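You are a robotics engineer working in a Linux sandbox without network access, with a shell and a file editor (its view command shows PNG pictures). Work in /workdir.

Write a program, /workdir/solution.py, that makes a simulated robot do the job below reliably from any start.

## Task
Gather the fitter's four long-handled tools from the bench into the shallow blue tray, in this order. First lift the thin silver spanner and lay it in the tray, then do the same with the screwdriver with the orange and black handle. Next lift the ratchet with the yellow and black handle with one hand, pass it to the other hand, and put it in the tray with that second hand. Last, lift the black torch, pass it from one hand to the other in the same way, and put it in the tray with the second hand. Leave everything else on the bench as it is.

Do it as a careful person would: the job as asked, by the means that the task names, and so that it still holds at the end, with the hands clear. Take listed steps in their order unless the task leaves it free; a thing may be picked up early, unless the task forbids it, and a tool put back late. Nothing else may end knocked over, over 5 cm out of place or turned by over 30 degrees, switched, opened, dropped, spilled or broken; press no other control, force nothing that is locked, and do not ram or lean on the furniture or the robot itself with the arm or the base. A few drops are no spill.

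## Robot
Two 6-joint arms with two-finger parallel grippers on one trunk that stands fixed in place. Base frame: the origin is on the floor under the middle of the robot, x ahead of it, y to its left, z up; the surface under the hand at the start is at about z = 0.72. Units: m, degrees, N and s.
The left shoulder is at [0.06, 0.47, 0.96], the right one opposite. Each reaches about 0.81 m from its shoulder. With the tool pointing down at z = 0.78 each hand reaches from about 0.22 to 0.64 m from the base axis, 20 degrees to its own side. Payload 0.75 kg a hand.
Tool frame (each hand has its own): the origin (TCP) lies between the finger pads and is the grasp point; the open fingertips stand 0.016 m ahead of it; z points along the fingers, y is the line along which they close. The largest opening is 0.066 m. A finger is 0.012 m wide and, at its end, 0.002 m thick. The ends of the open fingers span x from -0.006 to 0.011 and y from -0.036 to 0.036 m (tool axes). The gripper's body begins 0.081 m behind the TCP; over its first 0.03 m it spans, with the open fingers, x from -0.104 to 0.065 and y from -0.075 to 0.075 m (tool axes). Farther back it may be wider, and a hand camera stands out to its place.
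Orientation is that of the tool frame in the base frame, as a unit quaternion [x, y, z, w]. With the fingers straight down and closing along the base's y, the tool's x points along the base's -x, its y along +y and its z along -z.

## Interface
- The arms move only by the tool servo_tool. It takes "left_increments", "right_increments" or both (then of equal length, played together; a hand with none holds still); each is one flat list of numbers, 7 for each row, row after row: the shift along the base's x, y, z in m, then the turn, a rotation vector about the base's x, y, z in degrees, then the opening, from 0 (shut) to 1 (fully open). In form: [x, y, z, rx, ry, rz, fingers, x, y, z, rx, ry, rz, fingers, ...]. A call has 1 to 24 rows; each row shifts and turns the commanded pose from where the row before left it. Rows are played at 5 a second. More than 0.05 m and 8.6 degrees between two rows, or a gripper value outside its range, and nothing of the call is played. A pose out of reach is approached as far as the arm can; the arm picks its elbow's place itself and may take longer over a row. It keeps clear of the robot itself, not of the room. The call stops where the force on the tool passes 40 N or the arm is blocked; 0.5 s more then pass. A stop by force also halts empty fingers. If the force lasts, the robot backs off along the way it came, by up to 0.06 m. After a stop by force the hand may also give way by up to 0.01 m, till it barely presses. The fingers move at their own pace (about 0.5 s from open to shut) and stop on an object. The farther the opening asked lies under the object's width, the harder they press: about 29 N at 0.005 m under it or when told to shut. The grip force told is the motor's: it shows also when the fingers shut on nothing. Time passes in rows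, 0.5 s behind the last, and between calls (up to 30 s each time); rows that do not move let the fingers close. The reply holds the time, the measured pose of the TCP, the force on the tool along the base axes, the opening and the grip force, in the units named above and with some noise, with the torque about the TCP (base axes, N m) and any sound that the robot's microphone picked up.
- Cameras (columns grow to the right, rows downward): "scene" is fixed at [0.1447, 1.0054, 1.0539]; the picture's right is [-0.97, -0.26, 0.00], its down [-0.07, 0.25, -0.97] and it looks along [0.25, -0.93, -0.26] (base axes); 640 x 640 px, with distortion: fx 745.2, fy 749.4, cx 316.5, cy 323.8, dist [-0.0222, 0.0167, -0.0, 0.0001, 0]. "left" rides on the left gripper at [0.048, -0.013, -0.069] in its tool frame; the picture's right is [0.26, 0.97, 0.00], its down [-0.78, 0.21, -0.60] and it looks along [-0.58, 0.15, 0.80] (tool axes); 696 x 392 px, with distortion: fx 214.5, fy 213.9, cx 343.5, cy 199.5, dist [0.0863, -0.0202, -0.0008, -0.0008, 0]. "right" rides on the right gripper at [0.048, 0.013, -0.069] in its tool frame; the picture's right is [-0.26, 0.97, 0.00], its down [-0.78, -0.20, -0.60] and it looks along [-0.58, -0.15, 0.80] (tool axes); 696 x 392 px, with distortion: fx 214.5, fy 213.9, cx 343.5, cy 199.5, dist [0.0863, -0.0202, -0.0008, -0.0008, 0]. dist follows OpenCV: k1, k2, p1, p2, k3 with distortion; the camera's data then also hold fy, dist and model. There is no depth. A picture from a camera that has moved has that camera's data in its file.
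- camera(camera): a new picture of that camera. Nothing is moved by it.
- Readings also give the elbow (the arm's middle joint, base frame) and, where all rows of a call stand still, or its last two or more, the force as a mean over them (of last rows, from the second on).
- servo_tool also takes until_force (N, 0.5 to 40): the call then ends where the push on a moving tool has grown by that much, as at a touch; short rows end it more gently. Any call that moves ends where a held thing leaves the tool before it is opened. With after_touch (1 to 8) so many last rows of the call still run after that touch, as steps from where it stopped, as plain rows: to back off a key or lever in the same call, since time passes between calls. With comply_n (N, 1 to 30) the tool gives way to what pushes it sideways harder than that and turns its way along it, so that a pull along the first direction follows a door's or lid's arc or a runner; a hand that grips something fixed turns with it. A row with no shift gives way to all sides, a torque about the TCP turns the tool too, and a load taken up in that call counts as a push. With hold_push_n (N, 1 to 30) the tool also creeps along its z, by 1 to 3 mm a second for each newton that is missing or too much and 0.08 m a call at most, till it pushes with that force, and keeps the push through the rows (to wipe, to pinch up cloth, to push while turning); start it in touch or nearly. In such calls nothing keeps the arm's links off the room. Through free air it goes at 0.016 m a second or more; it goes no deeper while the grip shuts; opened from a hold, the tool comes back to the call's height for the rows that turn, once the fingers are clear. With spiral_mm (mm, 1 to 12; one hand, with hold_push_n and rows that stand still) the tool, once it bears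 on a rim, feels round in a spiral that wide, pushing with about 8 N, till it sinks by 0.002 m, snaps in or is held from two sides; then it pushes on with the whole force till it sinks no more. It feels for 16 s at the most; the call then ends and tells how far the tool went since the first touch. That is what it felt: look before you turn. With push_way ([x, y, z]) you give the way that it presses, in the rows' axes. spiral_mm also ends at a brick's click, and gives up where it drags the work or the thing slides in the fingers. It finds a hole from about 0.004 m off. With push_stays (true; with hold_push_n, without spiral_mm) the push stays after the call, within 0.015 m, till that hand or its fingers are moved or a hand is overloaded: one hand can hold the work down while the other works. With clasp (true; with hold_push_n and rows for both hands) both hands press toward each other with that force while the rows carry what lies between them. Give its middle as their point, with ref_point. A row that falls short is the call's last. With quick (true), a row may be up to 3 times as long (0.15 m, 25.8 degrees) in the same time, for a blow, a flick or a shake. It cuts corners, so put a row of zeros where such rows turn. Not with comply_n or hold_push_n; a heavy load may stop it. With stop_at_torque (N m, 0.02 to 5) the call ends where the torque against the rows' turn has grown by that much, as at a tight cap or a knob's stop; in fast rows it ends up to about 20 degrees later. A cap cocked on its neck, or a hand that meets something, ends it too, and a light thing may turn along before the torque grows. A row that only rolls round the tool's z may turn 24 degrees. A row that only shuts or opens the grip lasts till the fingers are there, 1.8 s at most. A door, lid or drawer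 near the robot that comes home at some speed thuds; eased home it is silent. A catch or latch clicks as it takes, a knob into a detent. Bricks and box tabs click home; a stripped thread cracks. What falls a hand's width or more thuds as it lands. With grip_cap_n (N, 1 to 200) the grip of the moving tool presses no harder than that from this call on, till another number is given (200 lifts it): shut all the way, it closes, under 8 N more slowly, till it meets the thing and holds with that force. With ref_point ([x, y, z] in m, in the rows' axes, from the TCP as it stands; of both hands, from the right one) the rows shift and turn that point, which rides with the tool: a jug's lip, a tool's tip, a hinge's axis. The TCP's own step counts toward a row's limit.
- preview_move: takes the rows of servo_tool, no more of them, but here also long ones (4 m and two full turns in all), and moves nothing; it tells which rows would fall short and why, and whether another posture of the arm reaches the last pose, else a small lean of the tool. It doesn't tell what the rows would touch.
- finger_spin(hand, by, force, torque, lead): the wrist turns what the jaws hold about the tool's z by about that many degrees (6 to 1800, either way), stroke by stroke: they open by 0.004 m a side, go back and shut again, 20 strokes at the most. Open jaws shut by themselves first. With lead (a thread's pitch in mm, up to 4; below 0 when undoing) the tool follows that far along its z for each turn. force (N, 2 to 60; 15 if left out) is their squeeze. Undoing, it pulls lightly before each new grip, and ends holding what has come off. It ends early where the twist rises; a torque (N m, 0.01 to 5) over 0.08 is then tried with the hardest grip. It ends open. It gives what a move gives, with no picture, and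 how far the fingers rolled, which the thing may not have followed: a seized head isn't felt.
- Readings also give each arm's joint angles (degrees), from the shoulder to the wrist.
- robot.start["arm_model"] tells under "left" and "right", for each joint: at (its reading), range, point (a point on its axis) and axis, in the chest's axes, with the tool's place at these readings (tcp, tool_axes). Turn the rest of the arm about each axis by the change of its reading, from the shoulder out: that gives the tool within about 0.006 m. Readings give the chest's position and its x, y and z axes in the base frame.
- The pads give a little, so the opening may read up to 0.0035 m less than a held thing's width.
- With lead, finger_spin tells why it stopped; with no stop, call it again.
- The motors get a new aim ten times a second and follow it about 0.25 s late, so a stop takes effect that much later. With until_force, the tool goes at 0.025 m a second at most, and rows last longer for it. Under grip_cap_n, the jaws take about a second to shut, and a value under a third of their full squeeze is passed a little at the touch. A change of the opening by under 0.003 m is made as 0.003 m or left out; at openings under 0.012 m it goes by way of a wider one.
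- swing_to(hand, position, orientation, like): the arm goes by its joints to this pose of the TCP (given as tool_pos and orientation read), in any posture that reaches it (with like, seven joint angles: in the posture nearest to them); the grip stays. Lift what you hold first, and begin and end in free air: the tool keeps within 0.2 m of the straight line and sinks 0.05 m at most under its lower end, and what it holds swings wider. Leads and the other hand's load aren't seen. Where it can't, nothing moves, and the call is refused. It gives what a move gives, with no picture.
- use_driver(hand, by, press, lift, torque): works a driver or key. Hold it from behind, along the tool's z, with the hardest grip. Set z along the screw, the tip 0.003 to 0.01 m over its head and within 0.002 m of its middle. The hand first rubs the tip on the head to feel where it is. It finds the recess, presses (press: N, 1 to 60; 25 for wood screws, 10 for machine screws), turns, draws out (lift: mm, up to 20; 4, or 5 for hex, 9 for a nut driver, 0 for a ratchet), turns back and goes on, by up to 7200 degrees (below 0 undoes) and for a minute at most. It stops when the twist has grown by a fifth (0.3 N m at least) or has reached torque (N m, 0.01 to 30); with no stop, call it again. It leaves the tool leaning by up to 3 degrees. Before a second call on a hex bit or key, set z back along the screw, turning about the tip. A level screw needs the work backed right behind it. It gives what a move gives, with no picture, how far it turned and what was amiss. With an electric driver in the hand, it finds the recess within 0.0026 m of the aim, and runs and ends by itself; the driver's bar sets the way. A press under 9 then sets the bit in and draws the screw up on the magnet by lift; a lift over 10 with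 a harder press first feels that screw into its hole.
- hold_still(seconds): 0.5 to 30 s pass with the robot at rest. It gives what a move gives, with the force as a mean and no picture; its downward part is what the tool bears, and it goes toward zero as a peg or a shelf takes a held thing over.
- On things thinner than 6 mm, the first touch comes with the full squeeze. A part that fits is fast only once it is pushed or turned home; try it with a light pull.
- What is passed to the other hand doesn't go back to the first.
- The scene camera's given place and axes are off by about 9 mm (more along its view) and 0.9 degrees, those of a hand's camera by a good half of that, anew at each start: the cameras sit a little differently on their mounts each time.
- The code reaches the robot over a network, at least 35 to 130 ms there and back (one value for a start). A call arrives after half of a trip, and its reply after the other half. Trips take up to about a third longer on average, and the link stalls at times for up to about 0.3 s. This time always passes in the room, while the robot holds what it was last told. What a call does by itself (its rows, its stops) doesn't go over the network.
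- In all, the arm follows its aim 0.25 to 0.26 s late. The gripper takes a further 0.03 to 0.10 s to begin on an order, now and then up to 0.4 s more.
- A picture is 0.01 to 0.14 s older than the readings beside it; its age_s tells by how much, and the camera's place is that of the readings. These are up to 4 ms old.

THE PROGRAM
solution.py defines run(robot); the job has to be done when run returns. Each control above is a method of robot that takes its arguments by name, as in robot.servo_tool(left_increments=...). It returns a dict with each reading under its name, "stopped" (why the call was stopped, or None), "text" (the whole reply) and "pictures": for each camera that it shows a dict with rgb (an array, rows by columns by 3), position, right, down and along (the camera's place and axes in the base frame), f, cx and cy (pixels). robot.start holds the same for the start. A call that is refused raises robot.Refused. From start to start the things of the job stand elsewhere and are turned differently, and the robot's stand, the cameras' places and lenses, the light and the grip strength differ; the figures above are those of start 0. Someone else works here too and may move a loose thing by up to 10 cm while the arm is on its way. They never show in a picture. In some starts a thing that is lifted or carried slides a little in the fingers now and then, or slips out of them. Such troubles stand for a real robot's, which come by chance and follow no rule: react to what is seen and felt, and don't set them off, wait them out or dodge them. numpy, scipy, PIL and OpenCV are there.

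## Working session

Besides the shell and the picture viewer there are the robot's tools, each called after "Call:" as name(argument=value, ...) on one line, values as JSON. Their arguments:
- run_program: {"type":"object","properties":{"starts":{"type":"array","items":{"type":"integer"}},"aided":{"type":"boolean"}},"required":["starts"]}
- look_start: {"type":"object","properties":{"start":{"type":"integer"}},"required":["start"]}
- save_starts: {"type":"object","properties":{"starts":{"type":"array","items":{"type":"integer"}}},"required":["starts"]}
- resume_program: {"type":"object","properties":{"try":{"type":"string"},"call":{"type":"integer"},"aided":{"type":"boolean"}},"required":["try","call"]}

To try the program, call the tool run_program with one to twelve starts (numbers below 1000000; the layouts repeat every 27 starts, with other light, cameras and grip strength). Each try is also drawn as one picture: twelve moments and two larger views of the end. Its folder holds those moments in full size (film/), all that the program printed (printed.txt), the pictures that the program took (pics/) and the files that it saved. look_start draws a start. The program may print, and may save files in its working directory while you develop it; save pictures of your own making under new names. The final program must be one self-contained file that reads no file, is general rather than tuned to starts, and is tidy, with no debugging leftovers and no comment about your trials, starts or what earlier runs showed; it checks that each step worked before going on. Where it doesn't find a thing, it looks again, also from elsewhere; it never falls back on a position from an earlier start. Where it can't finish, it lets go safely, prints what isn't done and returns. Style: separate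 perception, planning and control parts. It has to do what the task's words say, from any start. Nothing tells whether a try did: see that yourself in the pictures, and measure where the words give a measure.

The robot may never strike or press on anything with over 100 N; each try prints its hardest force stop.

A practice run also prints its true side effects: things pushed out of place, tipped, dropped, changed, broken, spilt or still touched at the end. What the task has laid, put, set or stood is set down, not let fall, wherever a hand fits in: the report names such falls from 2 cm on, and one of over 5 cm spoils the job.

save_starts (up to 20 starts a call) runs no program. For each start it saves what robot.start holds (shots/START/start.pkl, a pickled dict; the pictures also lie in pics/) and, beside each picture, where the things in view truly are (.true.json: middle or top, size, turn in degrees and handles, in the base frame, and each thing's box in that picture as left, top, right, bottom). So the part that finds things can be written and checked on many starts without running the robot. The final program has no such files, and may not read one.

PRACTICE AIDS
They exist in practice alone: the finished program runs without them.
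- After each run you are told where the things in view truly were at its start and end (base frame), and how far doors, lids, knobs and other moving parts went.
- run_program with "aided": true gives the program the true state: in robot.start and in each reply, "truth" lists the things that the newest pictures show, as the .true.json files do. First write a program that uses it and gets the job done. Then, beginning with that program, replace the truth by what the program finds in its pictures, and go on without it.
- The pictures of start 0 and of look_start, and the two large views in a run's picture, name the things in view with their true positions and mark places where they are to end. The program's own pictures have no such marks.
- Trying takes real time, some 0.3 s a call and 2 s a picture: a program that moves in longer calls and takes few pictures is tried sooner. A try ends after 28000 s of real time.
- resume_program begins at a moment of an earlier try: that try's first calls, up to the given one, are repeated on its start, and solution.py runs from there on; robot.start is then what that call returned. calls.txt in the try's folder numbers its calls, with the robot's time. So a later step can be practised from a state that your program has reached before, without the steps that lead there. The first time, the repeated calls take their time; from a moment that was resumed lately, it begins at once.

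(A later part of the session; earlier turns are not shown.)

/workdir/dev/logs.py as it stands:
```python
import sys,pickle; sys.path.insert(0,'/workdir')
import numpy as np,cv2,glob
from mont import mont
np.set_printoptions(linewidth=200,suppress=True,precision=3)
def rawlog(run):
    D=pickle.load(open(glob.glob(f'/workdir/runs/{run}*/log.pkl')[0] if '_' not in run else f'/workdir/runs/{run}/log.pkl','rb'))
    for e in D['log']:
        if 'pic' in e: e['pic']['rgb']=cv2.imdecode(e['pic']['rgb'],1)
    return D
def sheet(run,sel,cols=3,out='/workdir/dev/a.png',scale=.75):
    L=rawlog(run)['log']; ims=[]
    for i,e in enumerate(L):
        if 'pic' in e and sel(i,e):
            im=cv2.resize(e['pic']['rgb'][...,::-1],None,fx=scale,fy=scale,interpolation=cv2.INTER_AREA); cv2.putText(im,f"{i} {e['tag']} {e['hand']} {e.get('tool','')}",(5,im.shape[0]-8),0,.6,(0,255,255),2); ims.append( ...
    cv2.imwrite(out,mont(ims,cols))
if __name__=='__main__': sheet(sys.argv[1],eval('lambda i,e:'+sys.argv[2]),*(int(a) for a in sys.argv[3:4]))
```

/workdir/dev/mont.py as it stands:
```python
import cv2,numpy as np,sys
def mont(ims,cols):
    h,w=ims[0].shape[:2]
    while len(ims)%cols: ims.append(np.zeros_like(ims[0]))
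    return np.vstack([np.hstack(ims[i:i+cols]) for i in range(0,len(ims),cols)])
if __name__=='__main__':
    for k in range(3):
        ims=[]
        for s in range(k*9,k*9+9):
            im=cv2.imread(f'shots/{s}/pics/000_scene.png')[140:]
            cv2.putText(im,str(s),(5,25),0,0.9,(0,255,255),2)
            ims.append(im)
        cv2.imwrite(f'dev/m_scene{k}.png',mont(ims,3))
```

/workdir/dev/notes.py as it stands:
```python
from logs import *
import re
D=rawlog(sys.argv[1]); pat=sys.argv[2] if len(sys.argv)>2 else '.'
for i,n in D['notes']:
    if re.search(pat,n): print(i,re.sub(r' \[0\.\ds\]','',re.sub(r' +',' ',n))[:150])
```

Call:
run_program(starts=[55,61,63,65,66,67], aided=true)

```text
start 55: the program ran to its end; ended at 402 s after 217 calls; force stops 0; side effects: screwdriver was dropped, not set down; cross screwdriver was let fall 8 cm into its place; picture: runs/020_start55/film.png
truly, at the start (base frame, m): spanner middle [0.438, -0.379, 0.724], turned -62.0 degrees; work tray top [0.395, -0.136, 0.722], turned 158.0 degrees; cross screwdriver middle [0.546, 0.174, 0.735], turned -94.0 degrees; ratchet middle [0.374, 0.177, 0.736], turned -162.0 degrees; work tray middle [0.395, -0.136, 0.731], turned 158.0 degrees; torch middle [0.315, 0.382, 0.742], turned 72.0 degrees; grooved bush middle [0.65, 0.11, 0.756], turned -90.0 degrees; cleaner spray bottle trigger middle [0.592, -0.283, 0.9], turned to -0.0 degrees (shut 0.0, open 20.0); red-taped reject bush middle [0.63, -0.01, 0.756], turned -90.0 degrees; metal sleeve middle [0.648, 0.22, 0.755], turned -90.0 degrees; rubber stamp middle [0.618, 0.34, 0.759], turned -80.0 degrees; cleaner spray bottle middle [0.608, -0.31, 0.832], turned -60.0 degrees
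truly, at the end (base frame, m): spanner middle [0.383, -0.121, 0.728], turned -9.0 degrees; work tray top [0.398, -0.133, 0.722], turned 161.0 degrees; cross screwdriver middle [0.41, -0.127, 0.738], turned -24.0 degrees; ratchet middle [0.42, -0.087, 0.737], turned -18.0 degrees; work tray middle [0.398, -0.133, 0.731], turned 161.0 degrees; torch middle [0.411, -0.181, 0.739], turned 163.0 degrees; cleaner spray bottle trigger middle [0.592, -0.283, 0.9], turned to -0.0 degrees (shut 0.0, open 20.0); oil bottle cap middle [0.618, -0.48, 0.897], turned -90.0 degrees; cleaner spray bottle middle [0.608, -0.31, 0.832], turned -60.0 degrees; way oil bottle middle [0.618, -0.48, 0.811], turned -90.0 degrees; rubber stamp middle [0.618, 0.34, 0.759], turned -80.0 degrees
truly, parts that move: cleaner spray bottle trigger turns from 0 (shut) to 20 (open) degrees: -0 at the start, -0 to -0 on the way, -0 at the end; gauge plunger slides from 0 (shut) to 14 (open) mm: -0 at the start, -0 to -0 on the way, -0 at the end; press ram slides from 0 (shut) to 19 (open) mm: 0 at the start, 0 to 0 on the way, 0 at the end; press lever turns from 0 (shut) to 58 (open) degrees: -0 at the start, -0 to -0 on the way, -0 at the end; right bench drawer slides from 0 (shut) to 340 (open) mm: 0 at the start, 0 to 0 on the way, 0 at the end; left bench drawer slides from 0 (shut) to 340 (open) mm: 0 at the start, 0 to 0 on the way, 0 at the end; parts scale tare button slides from 0 (shut) to 2 (open) mm: -0 at the start, -0 to -0 on the way, -0 at the end
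fault ('screwdriver', 'carry')
The screwdriver: injected drop.
All four lie in the tray.

start 61: the program ran to its end; ended at 430 s after 233 calls; force stops 2, the hardest at 40 N; side effects: torch was dropped, not set down; torch was let fall 10 cm into its place; picture: runs/020_start61/film.png
truly, at the start (base frame, m): spanner middle [0.291, -0.347, 0.724], turned -168.0 degrees; work tray top [0.301, -0.062, 0.722], turned -14.0 degrees; cross screwdriver middle [0.38, 0.356, 0.735], turned 0.0 degrees; ratchet middle [0.429, 0.195, 0.736], turned 10.0 degrees; work tray middle [0.301, -0.062, 0.731], turned -14.0 degrees; torch middle [0.39, 0.615, 0.742], turned 52.0 degrees; cleaner spray bottle trigger middle [0.504, -0.178, 0.9], turned to -0.0 degrees (shut 0.0, open 20.0); metal sleeve middle [0.56, 0.326, 0.755], turned -90.0 degrees; rubber stamp middle [0.53, 0.446, 0.759], turned -80.0 degrees; cleaner spray bottle middle [0.52, -0.205, 0.832], turned -60.0 degrees; red-taped reject bush middle [0.58, -0.06, 0.756], turned -90.0 degrees; grooved bush middle [0.6, 0.06, 0.756], turned -90.0 degrees; marker pen middle [0.655, 0.5, 0.729], turned -96.0 degrees; oil bottle cap middle [0.53, -0.374, 0.897], turned -90.0 degrees; ink pad middle [0.8, 0.415, 0.728], turned -90.0 degrees; parts scale tare button middle [0.704, -0.115, 0.739], slid to -0.0 (shut 0.0, open 0.002)
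truly, at the end (base frame, m): spanner middle [0.307, -0.001, 0.728], turned -16.0 degrees; work tray top [0.318, -0.032, 0.722], turned -14.0 degrees; cross screwdriver middle [0.326, -0.043, 0.739], turned -22.0 degrees; ratchet middle [0.338, 0.017, 0.737], turned -13.0 degrees; work tray middle [0.318, -0.032, 0.731], turned -14.0 degrees; torch middle [0.324, -0.072, 0.74], turned 171.0 degrees; oil bottle cap middle [0.53, -0.374, 0.897], turned -90.0 degrees; way oil bottle middle [0.53, -0.374, 0.811], turned -90.0 degrees; cleaner spray bottle trigger middle [0.504, -0.178, 0.9], turned to -0.0 degrees (shut 0.0, open 20.0); rubber stamp middle [0.53, 0.446, 0.759], turned -80.0 degrees; cleaner spray bottle middle [0.52, -0.205, 0.832], turned -60.0 degrees; metal sleeve middle [0.56, 0.326, 0.755], turned -90.0 degrees
truly, parts that move: cleaner spray bottle trigger turns from 0 (shut) to 20 (open) degrees: -0 at the start, -0 to -0 on the way, -0 at the end; parts scale tare button slides from 0 (shut) to 2 (open) mm: -0 at the start, -0 to -0 on the way, -0 at the end; gauge plunger slides from 0 (shut) to 14 (open) mm: -0 at the start, -0 to -0 on the way, -0 at the end; press ram slides from 0 (shut) to 19 (open) mm: 0 at the start, 0 to 0 on the way, 0 at the end; press lever turns from 0 (shut) to 58 (open) degrees: -0 at the start, -0 to -0 on the way, -0 at the end; right bench drawer slides from 0 (shut) to 340 (open) mm: 0 at the start, 0 to 0 on the way, 0 at the end
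fault ('torch', 'carry')
The torch: injected drop.
The torch: something was in the way.
The torch: something was in the way.
All four lie in the tray.

start 63: the program ran to its end; ended at 465 s after 276 calls; force stops 0; side effects: none; picture: runs/020_start63/film.png
truly, at the start (base frame, m): spanner middle [0.395, -0.287, 0.724], turned 115.0 degrees; work tray top [0.37, 0.049, 0.722], turned -161.0 degrees; cross screwdriver middle [0.33, 0.401, 0.735], turned -36.0 degrees; ratchet middle [0.448, 0.269, 0.736], turned 173.0 degrees; work tray middle [0.37, 0.049, 0.731], turned -161.0 degrees; torch middle [0.388, 0.669, 0.742], turned 113.0 degrees; oil bottle cap middle [0.58, -0.302, 0.897], turned -90.0 degrees; rubber stamp middle [0.58, 0.518, 0.759], turned -80.0 degrees; way oil bottle middle [0.58, -0.302, 0.811], turned -90.0 degrees; metal sleeve middle [0.61, 0.398, 0.755], turned -90.0 degrees; press ram middle [0.8, -0.45, 0.896], slid to 0.0 (shut 0.0, open 0.019); marker pen middle [0.705, 0.55, 0.729], turned -96.0 degrees
truly, at the end (base frame, m): spanner middle [0.351, 0.029, 0.728], turned -161.0 degrees; work tray top [0.372, 0.043, 0.722], turned -162.0 degrees; cross screwdriver middle [0.363, 0.049, 0.734], turned 20.0 degrees; ratchet middle [0.384, 0.06, 0.76], turned 30.0 degrees; work tray middle [0.372, 0.043, 0.731], turned -162.0 degrees; torch middle [0.411, 0.015, 0.74], turned 12.0 degrees; oil bottle cap middle [0.58, -0.302, 0.897], turned -90.0 degrees; way oil bottle middle [0.58, -0.302, 0.811], turned -90.0 degrees; rubber stamp middle [0.58, 0.518, 0.759], turned -80.0 degrees; metal sleeve middle [0.61, 0.398, 0.755], turned -90.0 degrees; left bench drawer middle [0.395, 0.387, 0.594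], slid to 0.0 (shut 0.0, open 0.34); cleaner spray bottle trigger middle [0.554, -0.105, 0.9], turned to -0.0 degrees (shut 0.0, open 20.0)
truly, parts that move: press ram slides from 0 (shut) to 19 (open) mm: 0 at the start, 0 to 0 on the way, 0 at the end; cleaner spray bottle trigger turns from 0 (shut) to 20 (open) degrees: -0 at the start, -0 to -0 on the way, -0 at the end; gauge plunger slides from 0 (shut) to 14 (open) mm: -0 at the start, -0 to -0 on the way, -0 at the end; press lever turns from 0 (shut) to 58 (open) degrees: -0 at the start, -0 to -0 on the way, -0 at the end; left bench drawer slides from 0 (shut) to 340 (open) mm: 0 at the start, 0 to 0 on the way, 0 at the end; right bench drawer slides from 0 (shut) to 340 (open) mm: 0 at the start, 0 to 0 on the way, 0 at the end; parts scale tare button slides from 0 (shut) to 2 (open) mm: -0 at the start, -0 to -0 on the way, -0 at the end
fault ('ratchet', 'watch_tray')
The spanner: stopped in row 5 (right hand): the held thing left the tool.
The ratchet: injected drop.
The ratchet: the fingers didn't get hold of it.
The screwdriver: it isn't where it was expected.
Stopped: the screwdriver wasn't found.
All four lie in the tray.

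start 65: the program ran to its end; ended at 390 s after 213 calls; force stops 0; side effects: spanner was dropped, not set down; spanner was let fall 7 cm into its place; picture: runs/020_start65/film.png
truly, at the start (base frame, m): spanner middle [0.345, -0.309, 0.724], turned -10.0 degrees; work tray top [0.358, -0.038, 0.722], turned 159.0 degrees; cross screwdriver middle [0.38, 0.336, 0.735], turned 0.0 degrees; ratchet middle [0.419, 0.207, 0.736], turned -47.0 degrees; work tray middle [0.358, -0.038, 0.731], turned 159.0 degrees; torch middle [0.414, 0.58, 0.742], turned -162.0 degrees; cleaner spray bottle trigger middle [0.504, -0.197, 0.9], turned to -0.0 degrees (shut 0.0, open 20.0); rubber stamp middle [0.53, 0.426, 0.759], turned -80.0 degrees; metal sleeve middle [0.56, 0.306, 0.755], turned -90.0 degrees; red-taped reject bush middle [0.58, -0.06, 0.756], turned -90.0 degrees; cleaner spray bottle middle [0.52, -0.224, 0.832], turned -60.0 degrees; grooved bush middle [0.6, 0.06, 0.756], turned -90.0 degrees; marker pen middle [0.655, 0.5, 0.729], turned -96.0 degrees; oil bottle cap middle [0.53, -0.394, 0.897], turned -90.0 degrees
truly, at the end (base frame, m): spanner middle [0.349, -0.023, 0.728], turned -22.0 degrees; work tray top [0.358, -0.047, 0.722], turned 158.0 degrees; cross screwdriver middle [0.338, -0.06, 0.739], turned -24.0 degrees; ratchet middle [0.377, 0.005, 0.736], turned -21.0 degrees; work tray middle [0.358, -0.047, 0.731], turned 158.0 degrees; torch middle [0.36, -0.098, 0.739], turned -19.0 degrees; oil bottle cap middle [0.53, -0.394, 0.897], turned -90.0 degrees; cleaner spray bottle trigger middle [0.504, -0.197, 0.9], turned to -0.0 degrees (shut 0.0, open 20.0); way oil bottle middle [0.53, -0.394, 0.811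], turned -90.0 degrees; cleaner spray bottle middle [0.52, -0.224, 0.832], turned -60.0 degrees; rubber stamp middle [0.53, 0.426, 0.759], turned -80.0 degrees; metal sleeve middle [0.56, 0.306, 0.755], turned -90.0 degrees
truly, parts that move: cleaner spray bottle trigger turns from 0 (shut) to 20 (open) degrees: -0 at the start, -0 to -0 on the way, -0 at the end; gauge plunger slides from 0 (shut) to 14 (open) mm: -0 at the start, -0 to -0 on the way, -0 at the end; parts scale tare button slides from 0 (shut) to 2 (open) mm: -0 at the start, -0 to -0 on the way, -0 at the end; press ram slides from 0 (shut) to 19 (open) mm: 0 at the start, 0 to 0 on the way, 0 at the end; press lever turns from 0 (shut) to 58 (open) degrees: -0 at the start, -0 to -0 on the way, -0 at the end
The spanner: the fingers didn't get hold of it.
fault ('spanner', 'carry')
The spanner: injected drop.
All four lie in the tray.

start 66: the program ran to its end; ended at 395 s after 208 calls; force stops 0; side effects: none; picture: runs/020_start66/film.png
truly, at the start (base frame, m): spanner middle [0.311, -0.256, 0.724], turned -166.0 degrees; work tray top [0.372, -0.019, 0.722], turned 179.0 degrees; cross screwdriver middle [0.283, 0.361, 0.735], turned 176.0 degrees; ratchet middle [0.492, 0.187, 0.736], turned -11.0 degrees; work tray middle [0.372, -0.019, 0.731], turned 179.0 degrees; torch middle [0.293, 0.585, 0.742], turned 103.0 degrees; cleaner spray bottle trigger middle [0.504, -0.208, 0.9], turned to -0.0 degrees (shut 0.0, open 20.0); rubber stamp middle [0.53, 0.415, 0.759], turned -80.0 degrees; metal sleeve middle [0.56, 0.295, 0.755], turned -90.0 degrees; red-taped reject bush middle [0.58, -0.01, 0.756], turned -90.0 degrees; cleaner spray bottle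 middle [0.52, -0.235, 0.832], turned -60.0 degrees; grooved bush middle [0.6, 0.11, 0.756], turned -90.0 degrees; marker pen middle [0.655, 0.55, 0.729], turned -96.0 degrees; oil bottle cap middle [0.53, -0.405, 0.897], turned -90.0 degrees; parts scale tare button middle [0.704, -0.065, 0.739], slid to -0.0 (shut 0.0, open 0.002)
truly, at the end (base frame, m): spanner middle [0.393, -0.032, 0.728], turned 179.0 degrees; work tray top [0.372, -0.018, 0.722], turned 179.0 degrees; cross screwdriver middle [0.371, -0.005, 0.739], turned -5.0 degrees; ratchet middle [0.37, -0.063, 0.736], turned -179.0 degrees; work tray middle [0.372, -0.018, 0.731], turned 179.0 degrees; torch middle [0.407, 0.028, 0.739], turned -1.0 degrees; oil bottle cap middle [0.53, -0.405, 0.897], turned -90.0 degrees; cleaner spray bottle trigger middle [0.504, -0.208, 0.9], turned to -0.0 degrees (shut 0.0, open 20.0); way oil bottle middle [0.53, -0.405, 0.811], turned -90.0 degrees; cleaner spray bottle middle [0.52, -0.235, 0.832], turned -60.0 degrees; rubber stamp middle [0.53, 0.415, 0.759], turned -80.0 degrees; metal sleeve middle [0.56, 0.295, 0.755], turned -90.0 degrees
truly, parts that move: cleaner spray bottle trigger turns from 0 (shut) to 20 (open) degrees: -0 at the start, -0 to -0 on the way, -0 at the end; parts scale tare button slides from 0 (shut) to 2 (open) mm: -0 at the start, -0 to -0 on the way, -0 at the end; gauge plunger slides from 0 (shut) to 14 (open) mm: -0 at the start, -0 to -0 on the way, -0 at the end; press ram slides from 0 (shut) to 19 (open) mm: 0 at the start, 0 to 0 on the way, 0 at the end; press lever turns from 0 (shut) to 58 (open) degrees: -0 at the start, -0 to -0 on the way, -0 at the end
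fault ('ratchet', 'examine_offer')
The ratchet: injected drop.
All four lie in the tray.

start 67: the program ran to its end; ended at 480 s after 261 calls; force stops 0; side effects: none; picture: runs/020_start67/film.png
truly, at the start (base frame, m): spanner middle [0.292, -0.258, 0.724], turned -155.0 degrees; work tray top [0.358, -0.001, 0.722], turned 177.0 degrees; cross screwdriver middle [0.477, 0.3, 0.735], turned 0.0 degrees; ratchet middle [0.426, 0.176, 0.736], turned 39.0 degrees; work tray middle [0.358, -0.001, 0.731], turned 177.0 degrees; torch middle [0.458, 0.386, 0.742], turned -159.0 degrees; cleaner spray bottle trigger middle [0.601, -0.233, 0.9], turned to -0.0 degrees (shut 0.0, open 20.0); cleaner spray bottle middle [0.617, -0.26, 0.832], turned -60.0 degrees; red-taped reject bush middle [0.63, 0.04, 0.756], turned -90.0 degrees; rubber stamp middle [0.627, 0.39, 0.759], turned -80.0 degrees; right bench drawer middle [0.395, -0.157, 0.594], slid to 0.0 (shut 0.0, open 0.34); metal sleeve middle [0.657, 0.27, 0.755], turned -90.0 degrees; left bench drawer middle [0.395, 0.437, 0.594], slid to 0.0 (shut 0.0, open 0.34); oil bottle cap middle [0.627, -0.43, 0.897], turned -90.0 degrees; grooved bush middle [0.65, 0.16, 0.756], turned -90.0 degrees; parts scale tare button middle [0.754, -0.015, 0.739], slid to -0.0 (shut 0.0, open 0.002)
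truly, at the end (base frame, m): spanner middle [0.346, 0.024, 0.728], turned -2.0 degrees; work tray top [0.36, -0.002, 0.722], turned 177.0 degrees; cross screwdriver middle [0.346, 0.004, 0.739], turned 1.0 degrees; ratchet middle [0.373, 0.039, 0.74], turned -10.0 degrees; work tray middle [0.36, -0.002, 0.731], turned 177.0 degrees; torch middle [0.383, -0.043, 0.745], turned -9.0 degrees; oil bottle cap middle [0.627, -0.43, 0.897], turned -90.0 degrees; cleaner spray bottle trigger middle [0.601, -0.233, 0.9], turned to -0.0 degrees (shut 0.0, open 20.0); way oil bottle middle [0.627, -0.43, 0.811], turned -90.0 degrees; cleaner spray bottle middle [0.617, -0.26, 0.832], turned -60.0 degrees; left bench drawer middle [0.395, 0.437, 0.594], slid to 0.0 (shut 0.0, open 0.34); rubber stamp middle [0.627, 0.39, 0.759], turned -80.0 degrees
truly, parts that move: cleaner spray bottle trigger turns from 0 (shut) to 20 (open) degrees: -0 at the start, -0 to -0 on the way, -0 at the end; right bench drawer slides from 0 (shut) to 340 (open) mm: 0 at the start, 0 to 0 on the way, 0 at the end; left bench drawer slides from 0 (shut) to 340 (open) mm: 0 at the start, 0 to 0 on the way, 0 at the end; parts scale tare button slides from 0 (shut) to 2 (open) mm: -0 at the start, -0 to -0 on the way, -0 at the end; gauge plunger slides from 0 (shut) to 14 (open) mm: -0 at the start, -0 to -0 on the way, -0 at the end; press lever turns from 0 (shut) to 58 (open) degrees: -0 at the start, -0 to -0 on the way, -0 at the end; press ram slides from 0 (shut) to 19 (open) mm: 0 at the start, 0 to 0 on the way, 0 at the end
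fault ('torch', 'examine_offer')
The torch: injected drop.
The torch: something was in the way.
The torch: something was in the way.
The torch: it has been moved.
All four lie in the tray.
```

```bash
cd /workdir/dev && for r in 61; do python3 notes.py 020_start$r | sed -n '/injected/,$p' | cut -c1-130; done; python3 notes.py 020_start63 | sed -n '/injected/,/==== torch/p' | cut -c1-130
```

```text
162 >>>> The torch: injected drop.
164 set_opening right 0.014 -> 0.014
166 plan_laying torch right cost 2.1 at [-25. 45. 21.] tilt 9
166 plan_grasp torch right>right cost 0.5 open 0.054 tilt 3
166 plan_grasp torch right>left cost 0.4 open 0.054 tilt 3
168 search_tool torch 1 0.76/0.95 at [ 0.316 -0.102 0.739] -15
168 plan_laying torch right cost 3.1 at [-25. 45. 21.] tilt 9
168 plan_grasp torch right>right cost 1.5 open 0.054 tilt 9
170 still_there torch True 0.71/0.68 at [ 0.318 -0.102 0.741] -15
172 close_in right short 16.9 off [ 3. -10. -17.]
172 >>>> The torch: something was in the way.
175 plan_laying torch right cost 3.5 at [-25. 45. 21.] tilt 9
175 plan_grasp torch right>right cost 1.9 open 0.054 tilt 3
175 plan_grasp torch right>left cost 1.1 open 0.054 tilt 9
177 search_tool torch 1 0.71/0.77 at [ 0.324 -0.095 0.74 ] -15
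179 search_tool torch 1 0.71/0.79 at [ 0.323 -0.095 0.739] -14
181 search_tool torch 1 0.72/0.79 at [ 0.323 -0.095 0.739] -14
181 plan_laying torch right cost 3.9 at [-25. 45. 21.] tilt 9
181 plan_grasp torch right>right cost 2.3 open 0.046 tilt 16
183 still_there torch True 0.69/0.53 at [ 0.325 -0.092 0.741] -15
186 close_in right short 14.6 off [ 4. -13. -15.]
186 >>>> The torch: something was in the way.
189 plan_laying torch right cost 4.8 at [-25. 45. 21.] tilt 12
189 plan_grasp torch right>right cost 3.2 open 0.054 tilt 12
189 plan_grasp torch right>left cost 0.8 open 0.054 tilt 3
191 search_tool torch 1 0.81/0.54 at [ 0.325 -0.078 0.739] -13
193 search_tool torch 1 0.71/0.55 at [ 0.326 -0.081 0.74 ] 160
195 search_tool torch 1 0.75/0.54 at [ 0.327 -0.08 0.739] 160
195 plan_laying torch right cost 1.7 at [-25. 45. 21.] tilt 9
195 plan_grasp torch right>right cost 0.0 open 0.054 tilt 12
197 still_there torch True 0.48/0.46 at [ 0.33 -0.082 0.753] 160
200 close_in right short 4.2 off [-0. -0. -4.]
201 still_there torch True 0.37/0.51 at [ 0.329 -0.082 0.754] 161
202 set_opening right 0.000 -> 0.0307
203 plan_laying torch right cost 1.4 at [-25. 45. 21.] tilt 4
209 fit_tray ('[ -6. -31. 0.] -0.2', 1)
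209 plan_laying torch right cost 1.4 at [-25. 45. 21.] tilt 4
215 fit_tray ('[ 1. -0. 0.] -0.1', 1)
219 close_in right short 13.7 off [ -2. 5. -14.]
220 set_opening right 0.037 -> 0.0364
225 fit_tray ('[-2. 2. 0.] 0.0', 1)
225 search_tool torch 1 0.71/0.79 at [ 0.338 -0.072 0.739] 170
225 lies_in torch True [-25. 39. 21.] 3
225 ==== screwdriver
227 fit_tray ('[-1. -0. 0.] 0.0', 1)
227 search_tool screwdriver 1 0.71/0.76 at [ 0.339 -0.04 0.732] -22
227 lies_in screwdriver True [-10. 8. 14.] -8
227 ==== ratchet
229 fit_tray ('[-0. 0. 0.] 0.2', 1)
229 search_tool ratchet 1 0.66/0.92 at [0.35 0.015 0.734] -13
229 lies_in ratchet True [ -8. -47. 14.] 0
233 >>>> All four lie in the tray.
145 >>>> The ratchet: injected drop.
146 set_opening left 0.014 -> 0.014
148 set_opening right 0.014 -> 0.014
150 plan_laying ratchet right cost 15.1 at [ 8. 12. 14.] tilt 33
150 plan_grasp ratchet right>right cost 7.5 open 0.037 tilt 29
150 plan_grasp ratchet left>right cost 1.6 open 0.037 tilt 0
153 search_tool ratchet 1 0.59/0.87 at [0.408 0.024 0.732] 19
155 search_tool ratchet 1 0.65/0.95 at [0.41 0.023 0.739] 20
155 plan_laying ratchet right cost 11.5 at [ 8. 12. 14.] tilt 33
155 plan_grasp ratchet right>right cost 3.9 open 0.037 tilt 28
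157 still_there ratchet True 0.62/0.92 at [0.408 0.023 0.739] 21
159 close_in right short 0.3 off [ 1. -1. -0.]
160 still_there ratchet True 0.59/0.67 at [0.41 0.024 0.739] 21
161 set_opening right 0.000 -> 0.0
161 >>>> The ratchet: the fingers didn't get hold of it.
163 set_opening right 0.014 -> 0.014
165 plan_laying ratchet right cost 11.4 at [ 8. 12. 14.] tilt 33
165 plan_grasp ratchet right>right cost 3.8 open 0.037 tilt 28
165 plan_grasp ratchet left>right cost 2.3 open 0.037 tilt 15
167 search_tool ratchet 1 0.66/0.95 at [0.409 0.025 0.739] 21
167 plan_laying ratchet right cost 11.7 at [ 8. 12. 14.] tilt 33
167 plan_grasp ratchet right>right cost 4.1 open 0.037 tilt 27
172 still_there ratchet True 0.61/0.93 at [0.408 0.026 0.738] 20
174 close_in right short -0.1 off [-0. 1. -0.]
175 still_there ratchet True 0.60/0.68 at [0.41 0.026 0.738] 21
176 set_opening right 0.000 -> 0.0138
177 plan_laying ratchet right cost 6.4 at [ 8. 12. 14.] tilt 33
182 fit_tray ('[ 1. -1. 0.] -0.2', 1)
187 close_in right short 18.8 off [ 9. -13. -12.]
188 set_opening right 0.022 -> 0.0221
194 fit_tray ('[-3. -1. 0.] -0.6', 1)
194 search_tool ratchet 1 0.53/0.87 at [0.402 0.067 0.732] 33
194 lies_in ratchet True [30. 12. 16.] 15
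194 ==== torch
```

```bash
cd /workdir/dev && python3 notes.py 020_start63 | sed -n '/==== spanner/,/injected/p' | grep -v "still_there\|plan_grasp\|set_open" | cut -c1-130; python3 logs.py 020_start63 'e["tag"] in("inspect","watch_tray","confirm") and 115<i<200 and i not in range(121,135)' 3
```

```text
46 ==== spanner
46 plan_laying spanner right cost 9.9 at [-21. -15. 6.] tilt 12
46 plan_laying spanner left cost 10239.1 at [21. 48. 6.] tilt 24
48 search_tool spanner 1 0.47/1.00 at [ 0.401 -0.288 0.724] 114
48 plan_laying spanner right cost 9.6 at [-21. -15. 6.] tilt 12
54 close_in right short -1.9 off [-1. -1. 2.]
58 >>>> fault ('ratchet', 'watch_tray')
58 plan_laying spanner right cost 9.1 at [-21. -15. 6.] tilt 12
59 >>>> The spanner: stopped in row 5 (right hand): the held thing left the tool.
63 plan_laying spanner right cost 9.6 at [-21. -15. 6.] tilt 12
63 plan_laying spanner left cost 3467.1 at [21. 48. 6.] tilt 24
65 search_tool spanner 1 0.46/0.39 at [ 0.451 -0.198 0.724] 150
67 search_tool spanner 1 0.53/0.87 at [ 0.451 -0.198 0.724] -27
69 search_tool spanner 1 0.52/1.00 at [ 0.458 -0.198 0.724] 153
69 plan_laying spanner right cost 9.6 at [-21. -15. 6.] tilt 12
73 close_in right short 0.5 off [ 1. 0. -1.]
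77 plan_laying spanner right cost 9.1 at [-21. -15. 6.] tilt 12
83 fit_tray ('[ 2. -0. 0.] 0.1', 1)
87 close_in right short 1.2 off [-2. 1. -1.]
93 fit_tray ('[-2. -2. 0.] 0.1', 1)
93 search_tool spanner 1 0.57/1.00 at [0.355 0.033 0.726] -159
93 lies_in spanner True [-24. -9. 6.] 2
93 ==== screwdriver
93 plan_laying screwdriver left cost 11.9 at [-6. 45. 14.] tilt 8
95 search_tool screwdriver 1 0.62/1.00 at [0.326 0.404 0.732] -37
95 plan_laying screwdriver left cost 11.7 at [-6. 45. 14.] tilt 8
99 close_in left short 0.7 off [ 0. -0. -1.]
102 plan_laying screwdriver left cost 11.3 at [-6. 45. 14.] tilt 8
108 fit_tray ('[-2. -4. 0.] -0.2', 1)
111 close_in left short -0.4 off [1. 1. 1.]
117 fit_tray ('[1. 2. 0.] 0.3', 1)
117 search_tool screwdriver 1 0.68/1.00 at [0.352 0.088 0.734] 19
117 lies_in screwdriver True [-8. 46. 14.] -0
117 ==== ratchet
119 search_tool ratchet 1 0.60/1.00 at [0.448 0.273 0.732] 174
123 close_in left short 0.2 off [-0. -0. -0.]
126 plan_laying ratchet right cost 10.5 at [ 9. 12. 14.] tilt 33
126 plan_pass [ 3.34433158e-01 -4.21684563e-18 8.80000000e-01] 180 cost 2.2
129 fit_offered ratchet 0.60/0.70 at [ 0.333 -0.005 0.88 ] 179 d [-0. 4. 0.] swing -2 x 0.020
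129 plan_pass [ 3.34743729e-01 -4.25487970e-18 8.80000000e-01] 180 cost 1.4
133 close_in right short -0.1 off [1. 1. 0.]
137 plan_laying ratchet right cost 10.0 at [ 9. 12. 14.] tilt 33
143 fit_tray ('[ 1. -0. 0.] 0.1', 1)
145 >>>> The ratchet: injected drop.
```

View /workdir/dev/a.png

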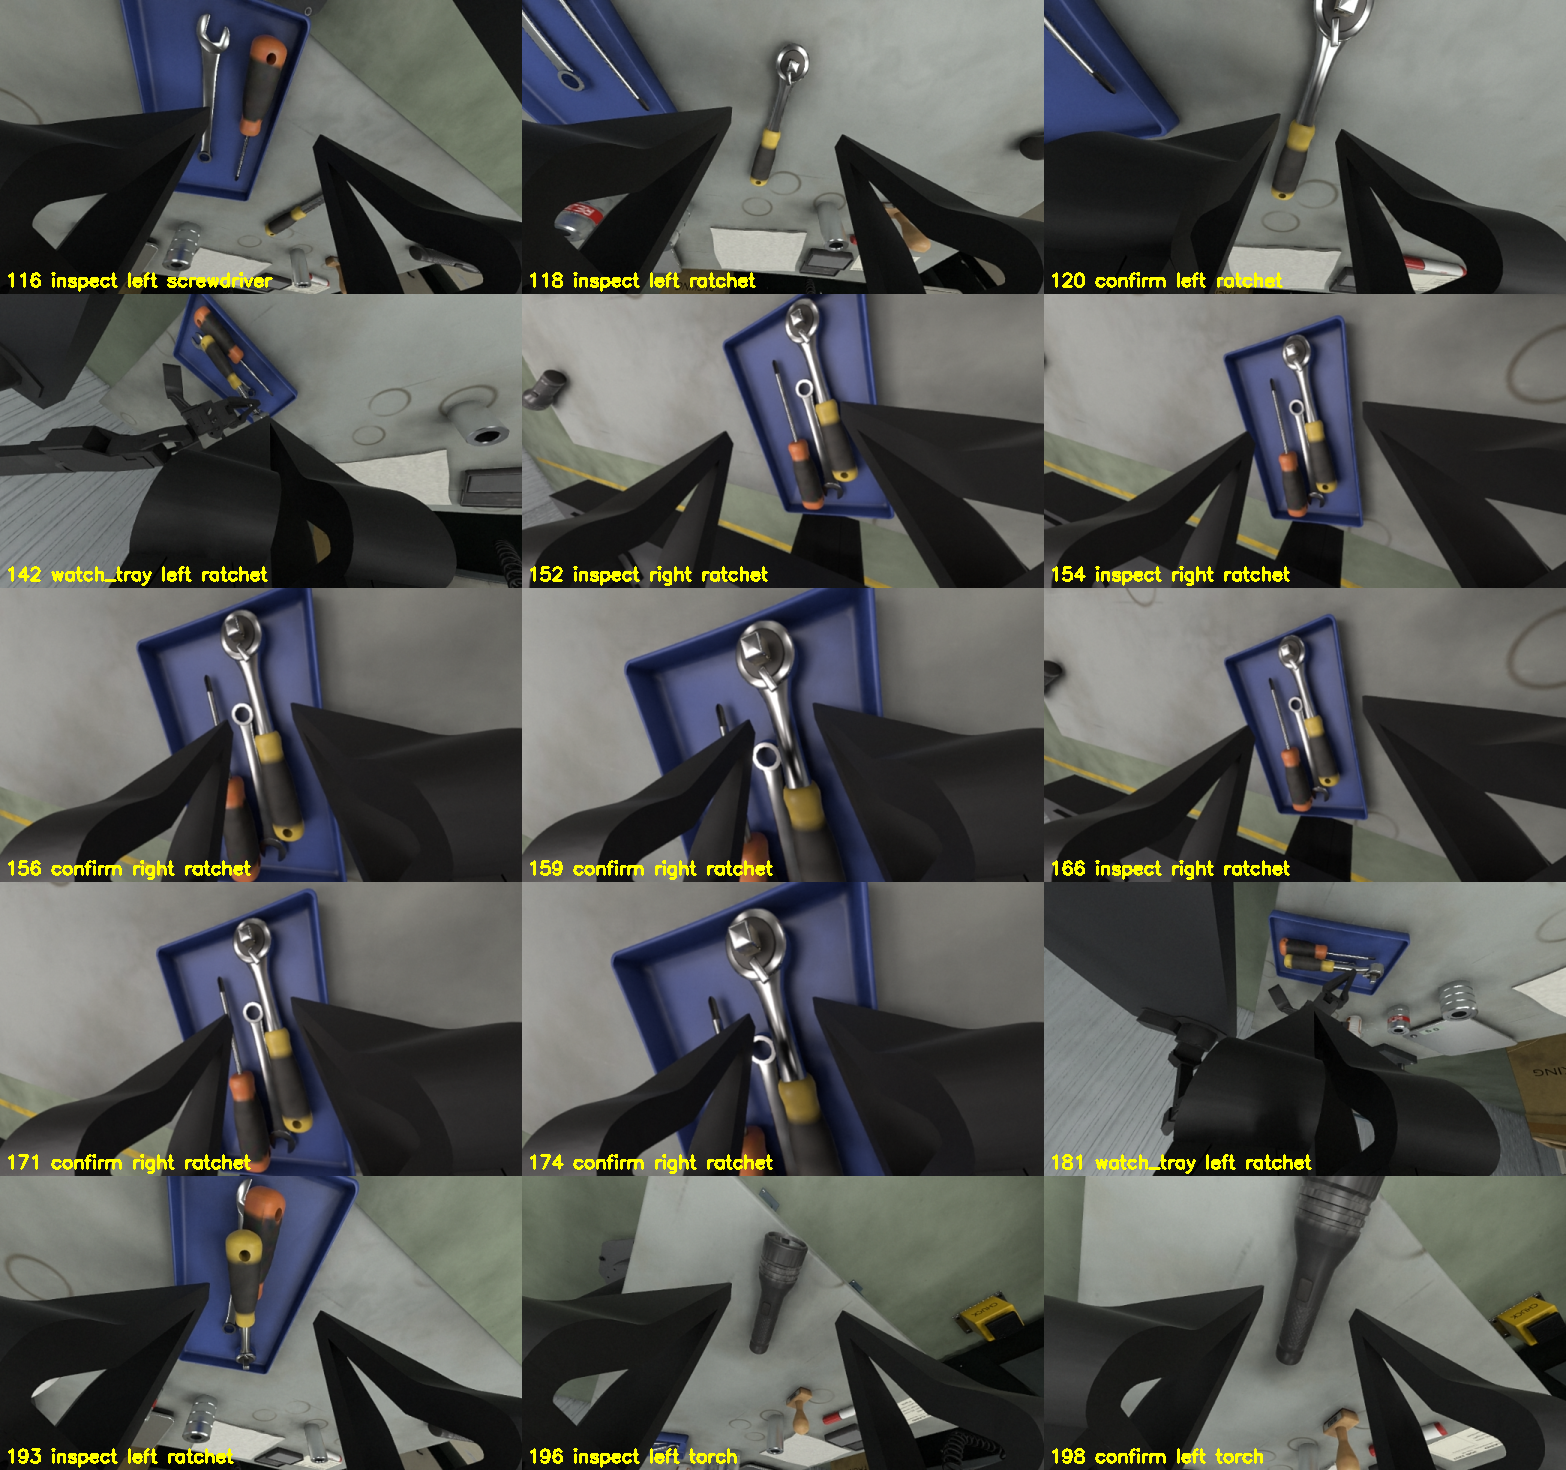

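```bash
cd /workdir/dev && python3 notes.py 020_start67 | sed -n '/injected/,$p' | grep -v "set_open\|plan_lay" | cut -c1-110 | head -42; python3 logs.py 020_start61 'e["tag"] in("inspect","confirm") and 162<i<226 and i not in(178,192)' 3; cp a.png b.png;  python3 logs.py 020_start67 'e["tag"] in("inspect","confirm") and e["tool"]=="torch" and i>150' 3
```

```text
160 >>>> The torch: injected drop.
164 plan_grasp torch left>right cost 1.0 open 0.046 tilt 3
164 plan_grasp torch right>left cost 0.4 open 0.054 tilt 9
169 search_tool torch 1 0.60/0.57 at [ 0.326 -0.032 0.739] 10
171 search_tool torch 1 0.62/0.60 at [ 0.327 -0.031 0.743] 11
173 search_tool torch 1 0.60/0.59 at [ 0.326 -0.032 0.739] 11
173 plan_grasp torch left>right cost 5.5 open 0.054 tilt 17
175 still_there torch True 0.61/0.62 at [ 0.327 -0.031 0.743] 11
177 close_in left short 17.4 off [ -0. 8. -18.]
177 >>>> The torch: something was in the way.
180 plan_grasp torch left>right cost 6.0 open 0.054 tilt 9
180 plan_grasp torch right>left cost 3.8 open 0.054 tilt 17
182 search_tool torch 1 0.59/0.60 at [ 0.327 -0.037 0.743] 12
184 search_tool torch 1 0.59/0.63 at [ 0.328 -0.038 0.739] 10
186 search_tool torch 1 0.60/0.64 at [ 0.328 -0.038 0.74 ] 10
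186 plan_grasp torch left>right cost 7.2 open 0.039 tilt 9
188 still_there torch True 0.53/0.60 at [ 0.33 -0.038 0.741] 11
191 close_in left short 7.0 off [ 0. 7. -7.]
191 >>>> The torch: something was in the way.
194 plan_grasp torch left>right cost 7.5 open 0.039 tilt 17
194 plan_grasp torch right>left cost 4.6 open 0.046 tilt 25
196 search_tool torch 1 0.47/0.59 at [ 0.328 -0.038 0.741] 6
198 search_tool torch 1 0.40/0.62 at [ 0.327 -0.038 0.741] 5
200 search_tool torch 1 0.41/0.64 at [ 0.328 -0.038 0.741] 4
200 plan_grasp torch left>right cost 6.0 open 0.039 tilt 9
202 still_there torch True 0.39/0.62 at [ 0.33 -0.037 0.741] 4
205 close_in left short 3.3 off [ 0. 4. -3.]
206 still_there torch False 0.40/0.34 at [ 0.328 -0.04 0.741] 5
206 >>>> The torch: it has been moved.
209 plan_grasp torch left>right cost 6.0 open 0.039 tilt 9
209 plan_grasp torch right>left cost 4.2 open 0.054 tilt 16
211 search_tool torch 1 0.65/0.71 at [ 0.327 -0.04 0.741] 7
213 search_tool torch 1 0.67/0.74 at [ 0.327 -0.041 0.739] 7
215 search_tool torch 1 0.67/0.74 at [ 0.327 -0.04 0.74 ] 6
215 plan_grasp torch left>right cost 4.9 open 0.039 tilt 17
217 still_there torch True 0.64/0.62 at [ 0.327 -0.04 0.741] 8
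219 close_in left short -0.6 off [-1. 1. 1.]
220 still_there torch True 0.48/0.49 at [ 0.327 -0.042 0.741] 7
222 plan_pass [0.33496588 0. 0.88 ] 0 cost 3.8
227 fit_offered torch None
229 fit_offered torch 0.56/0.40 at [ 0.337 -0.005 0.883] 4 d [ 3. -3. -0.] swing 3 x 0.011
229 plan_pass [0.33627751 0. 0.88 ] 0 cost 1.7
```

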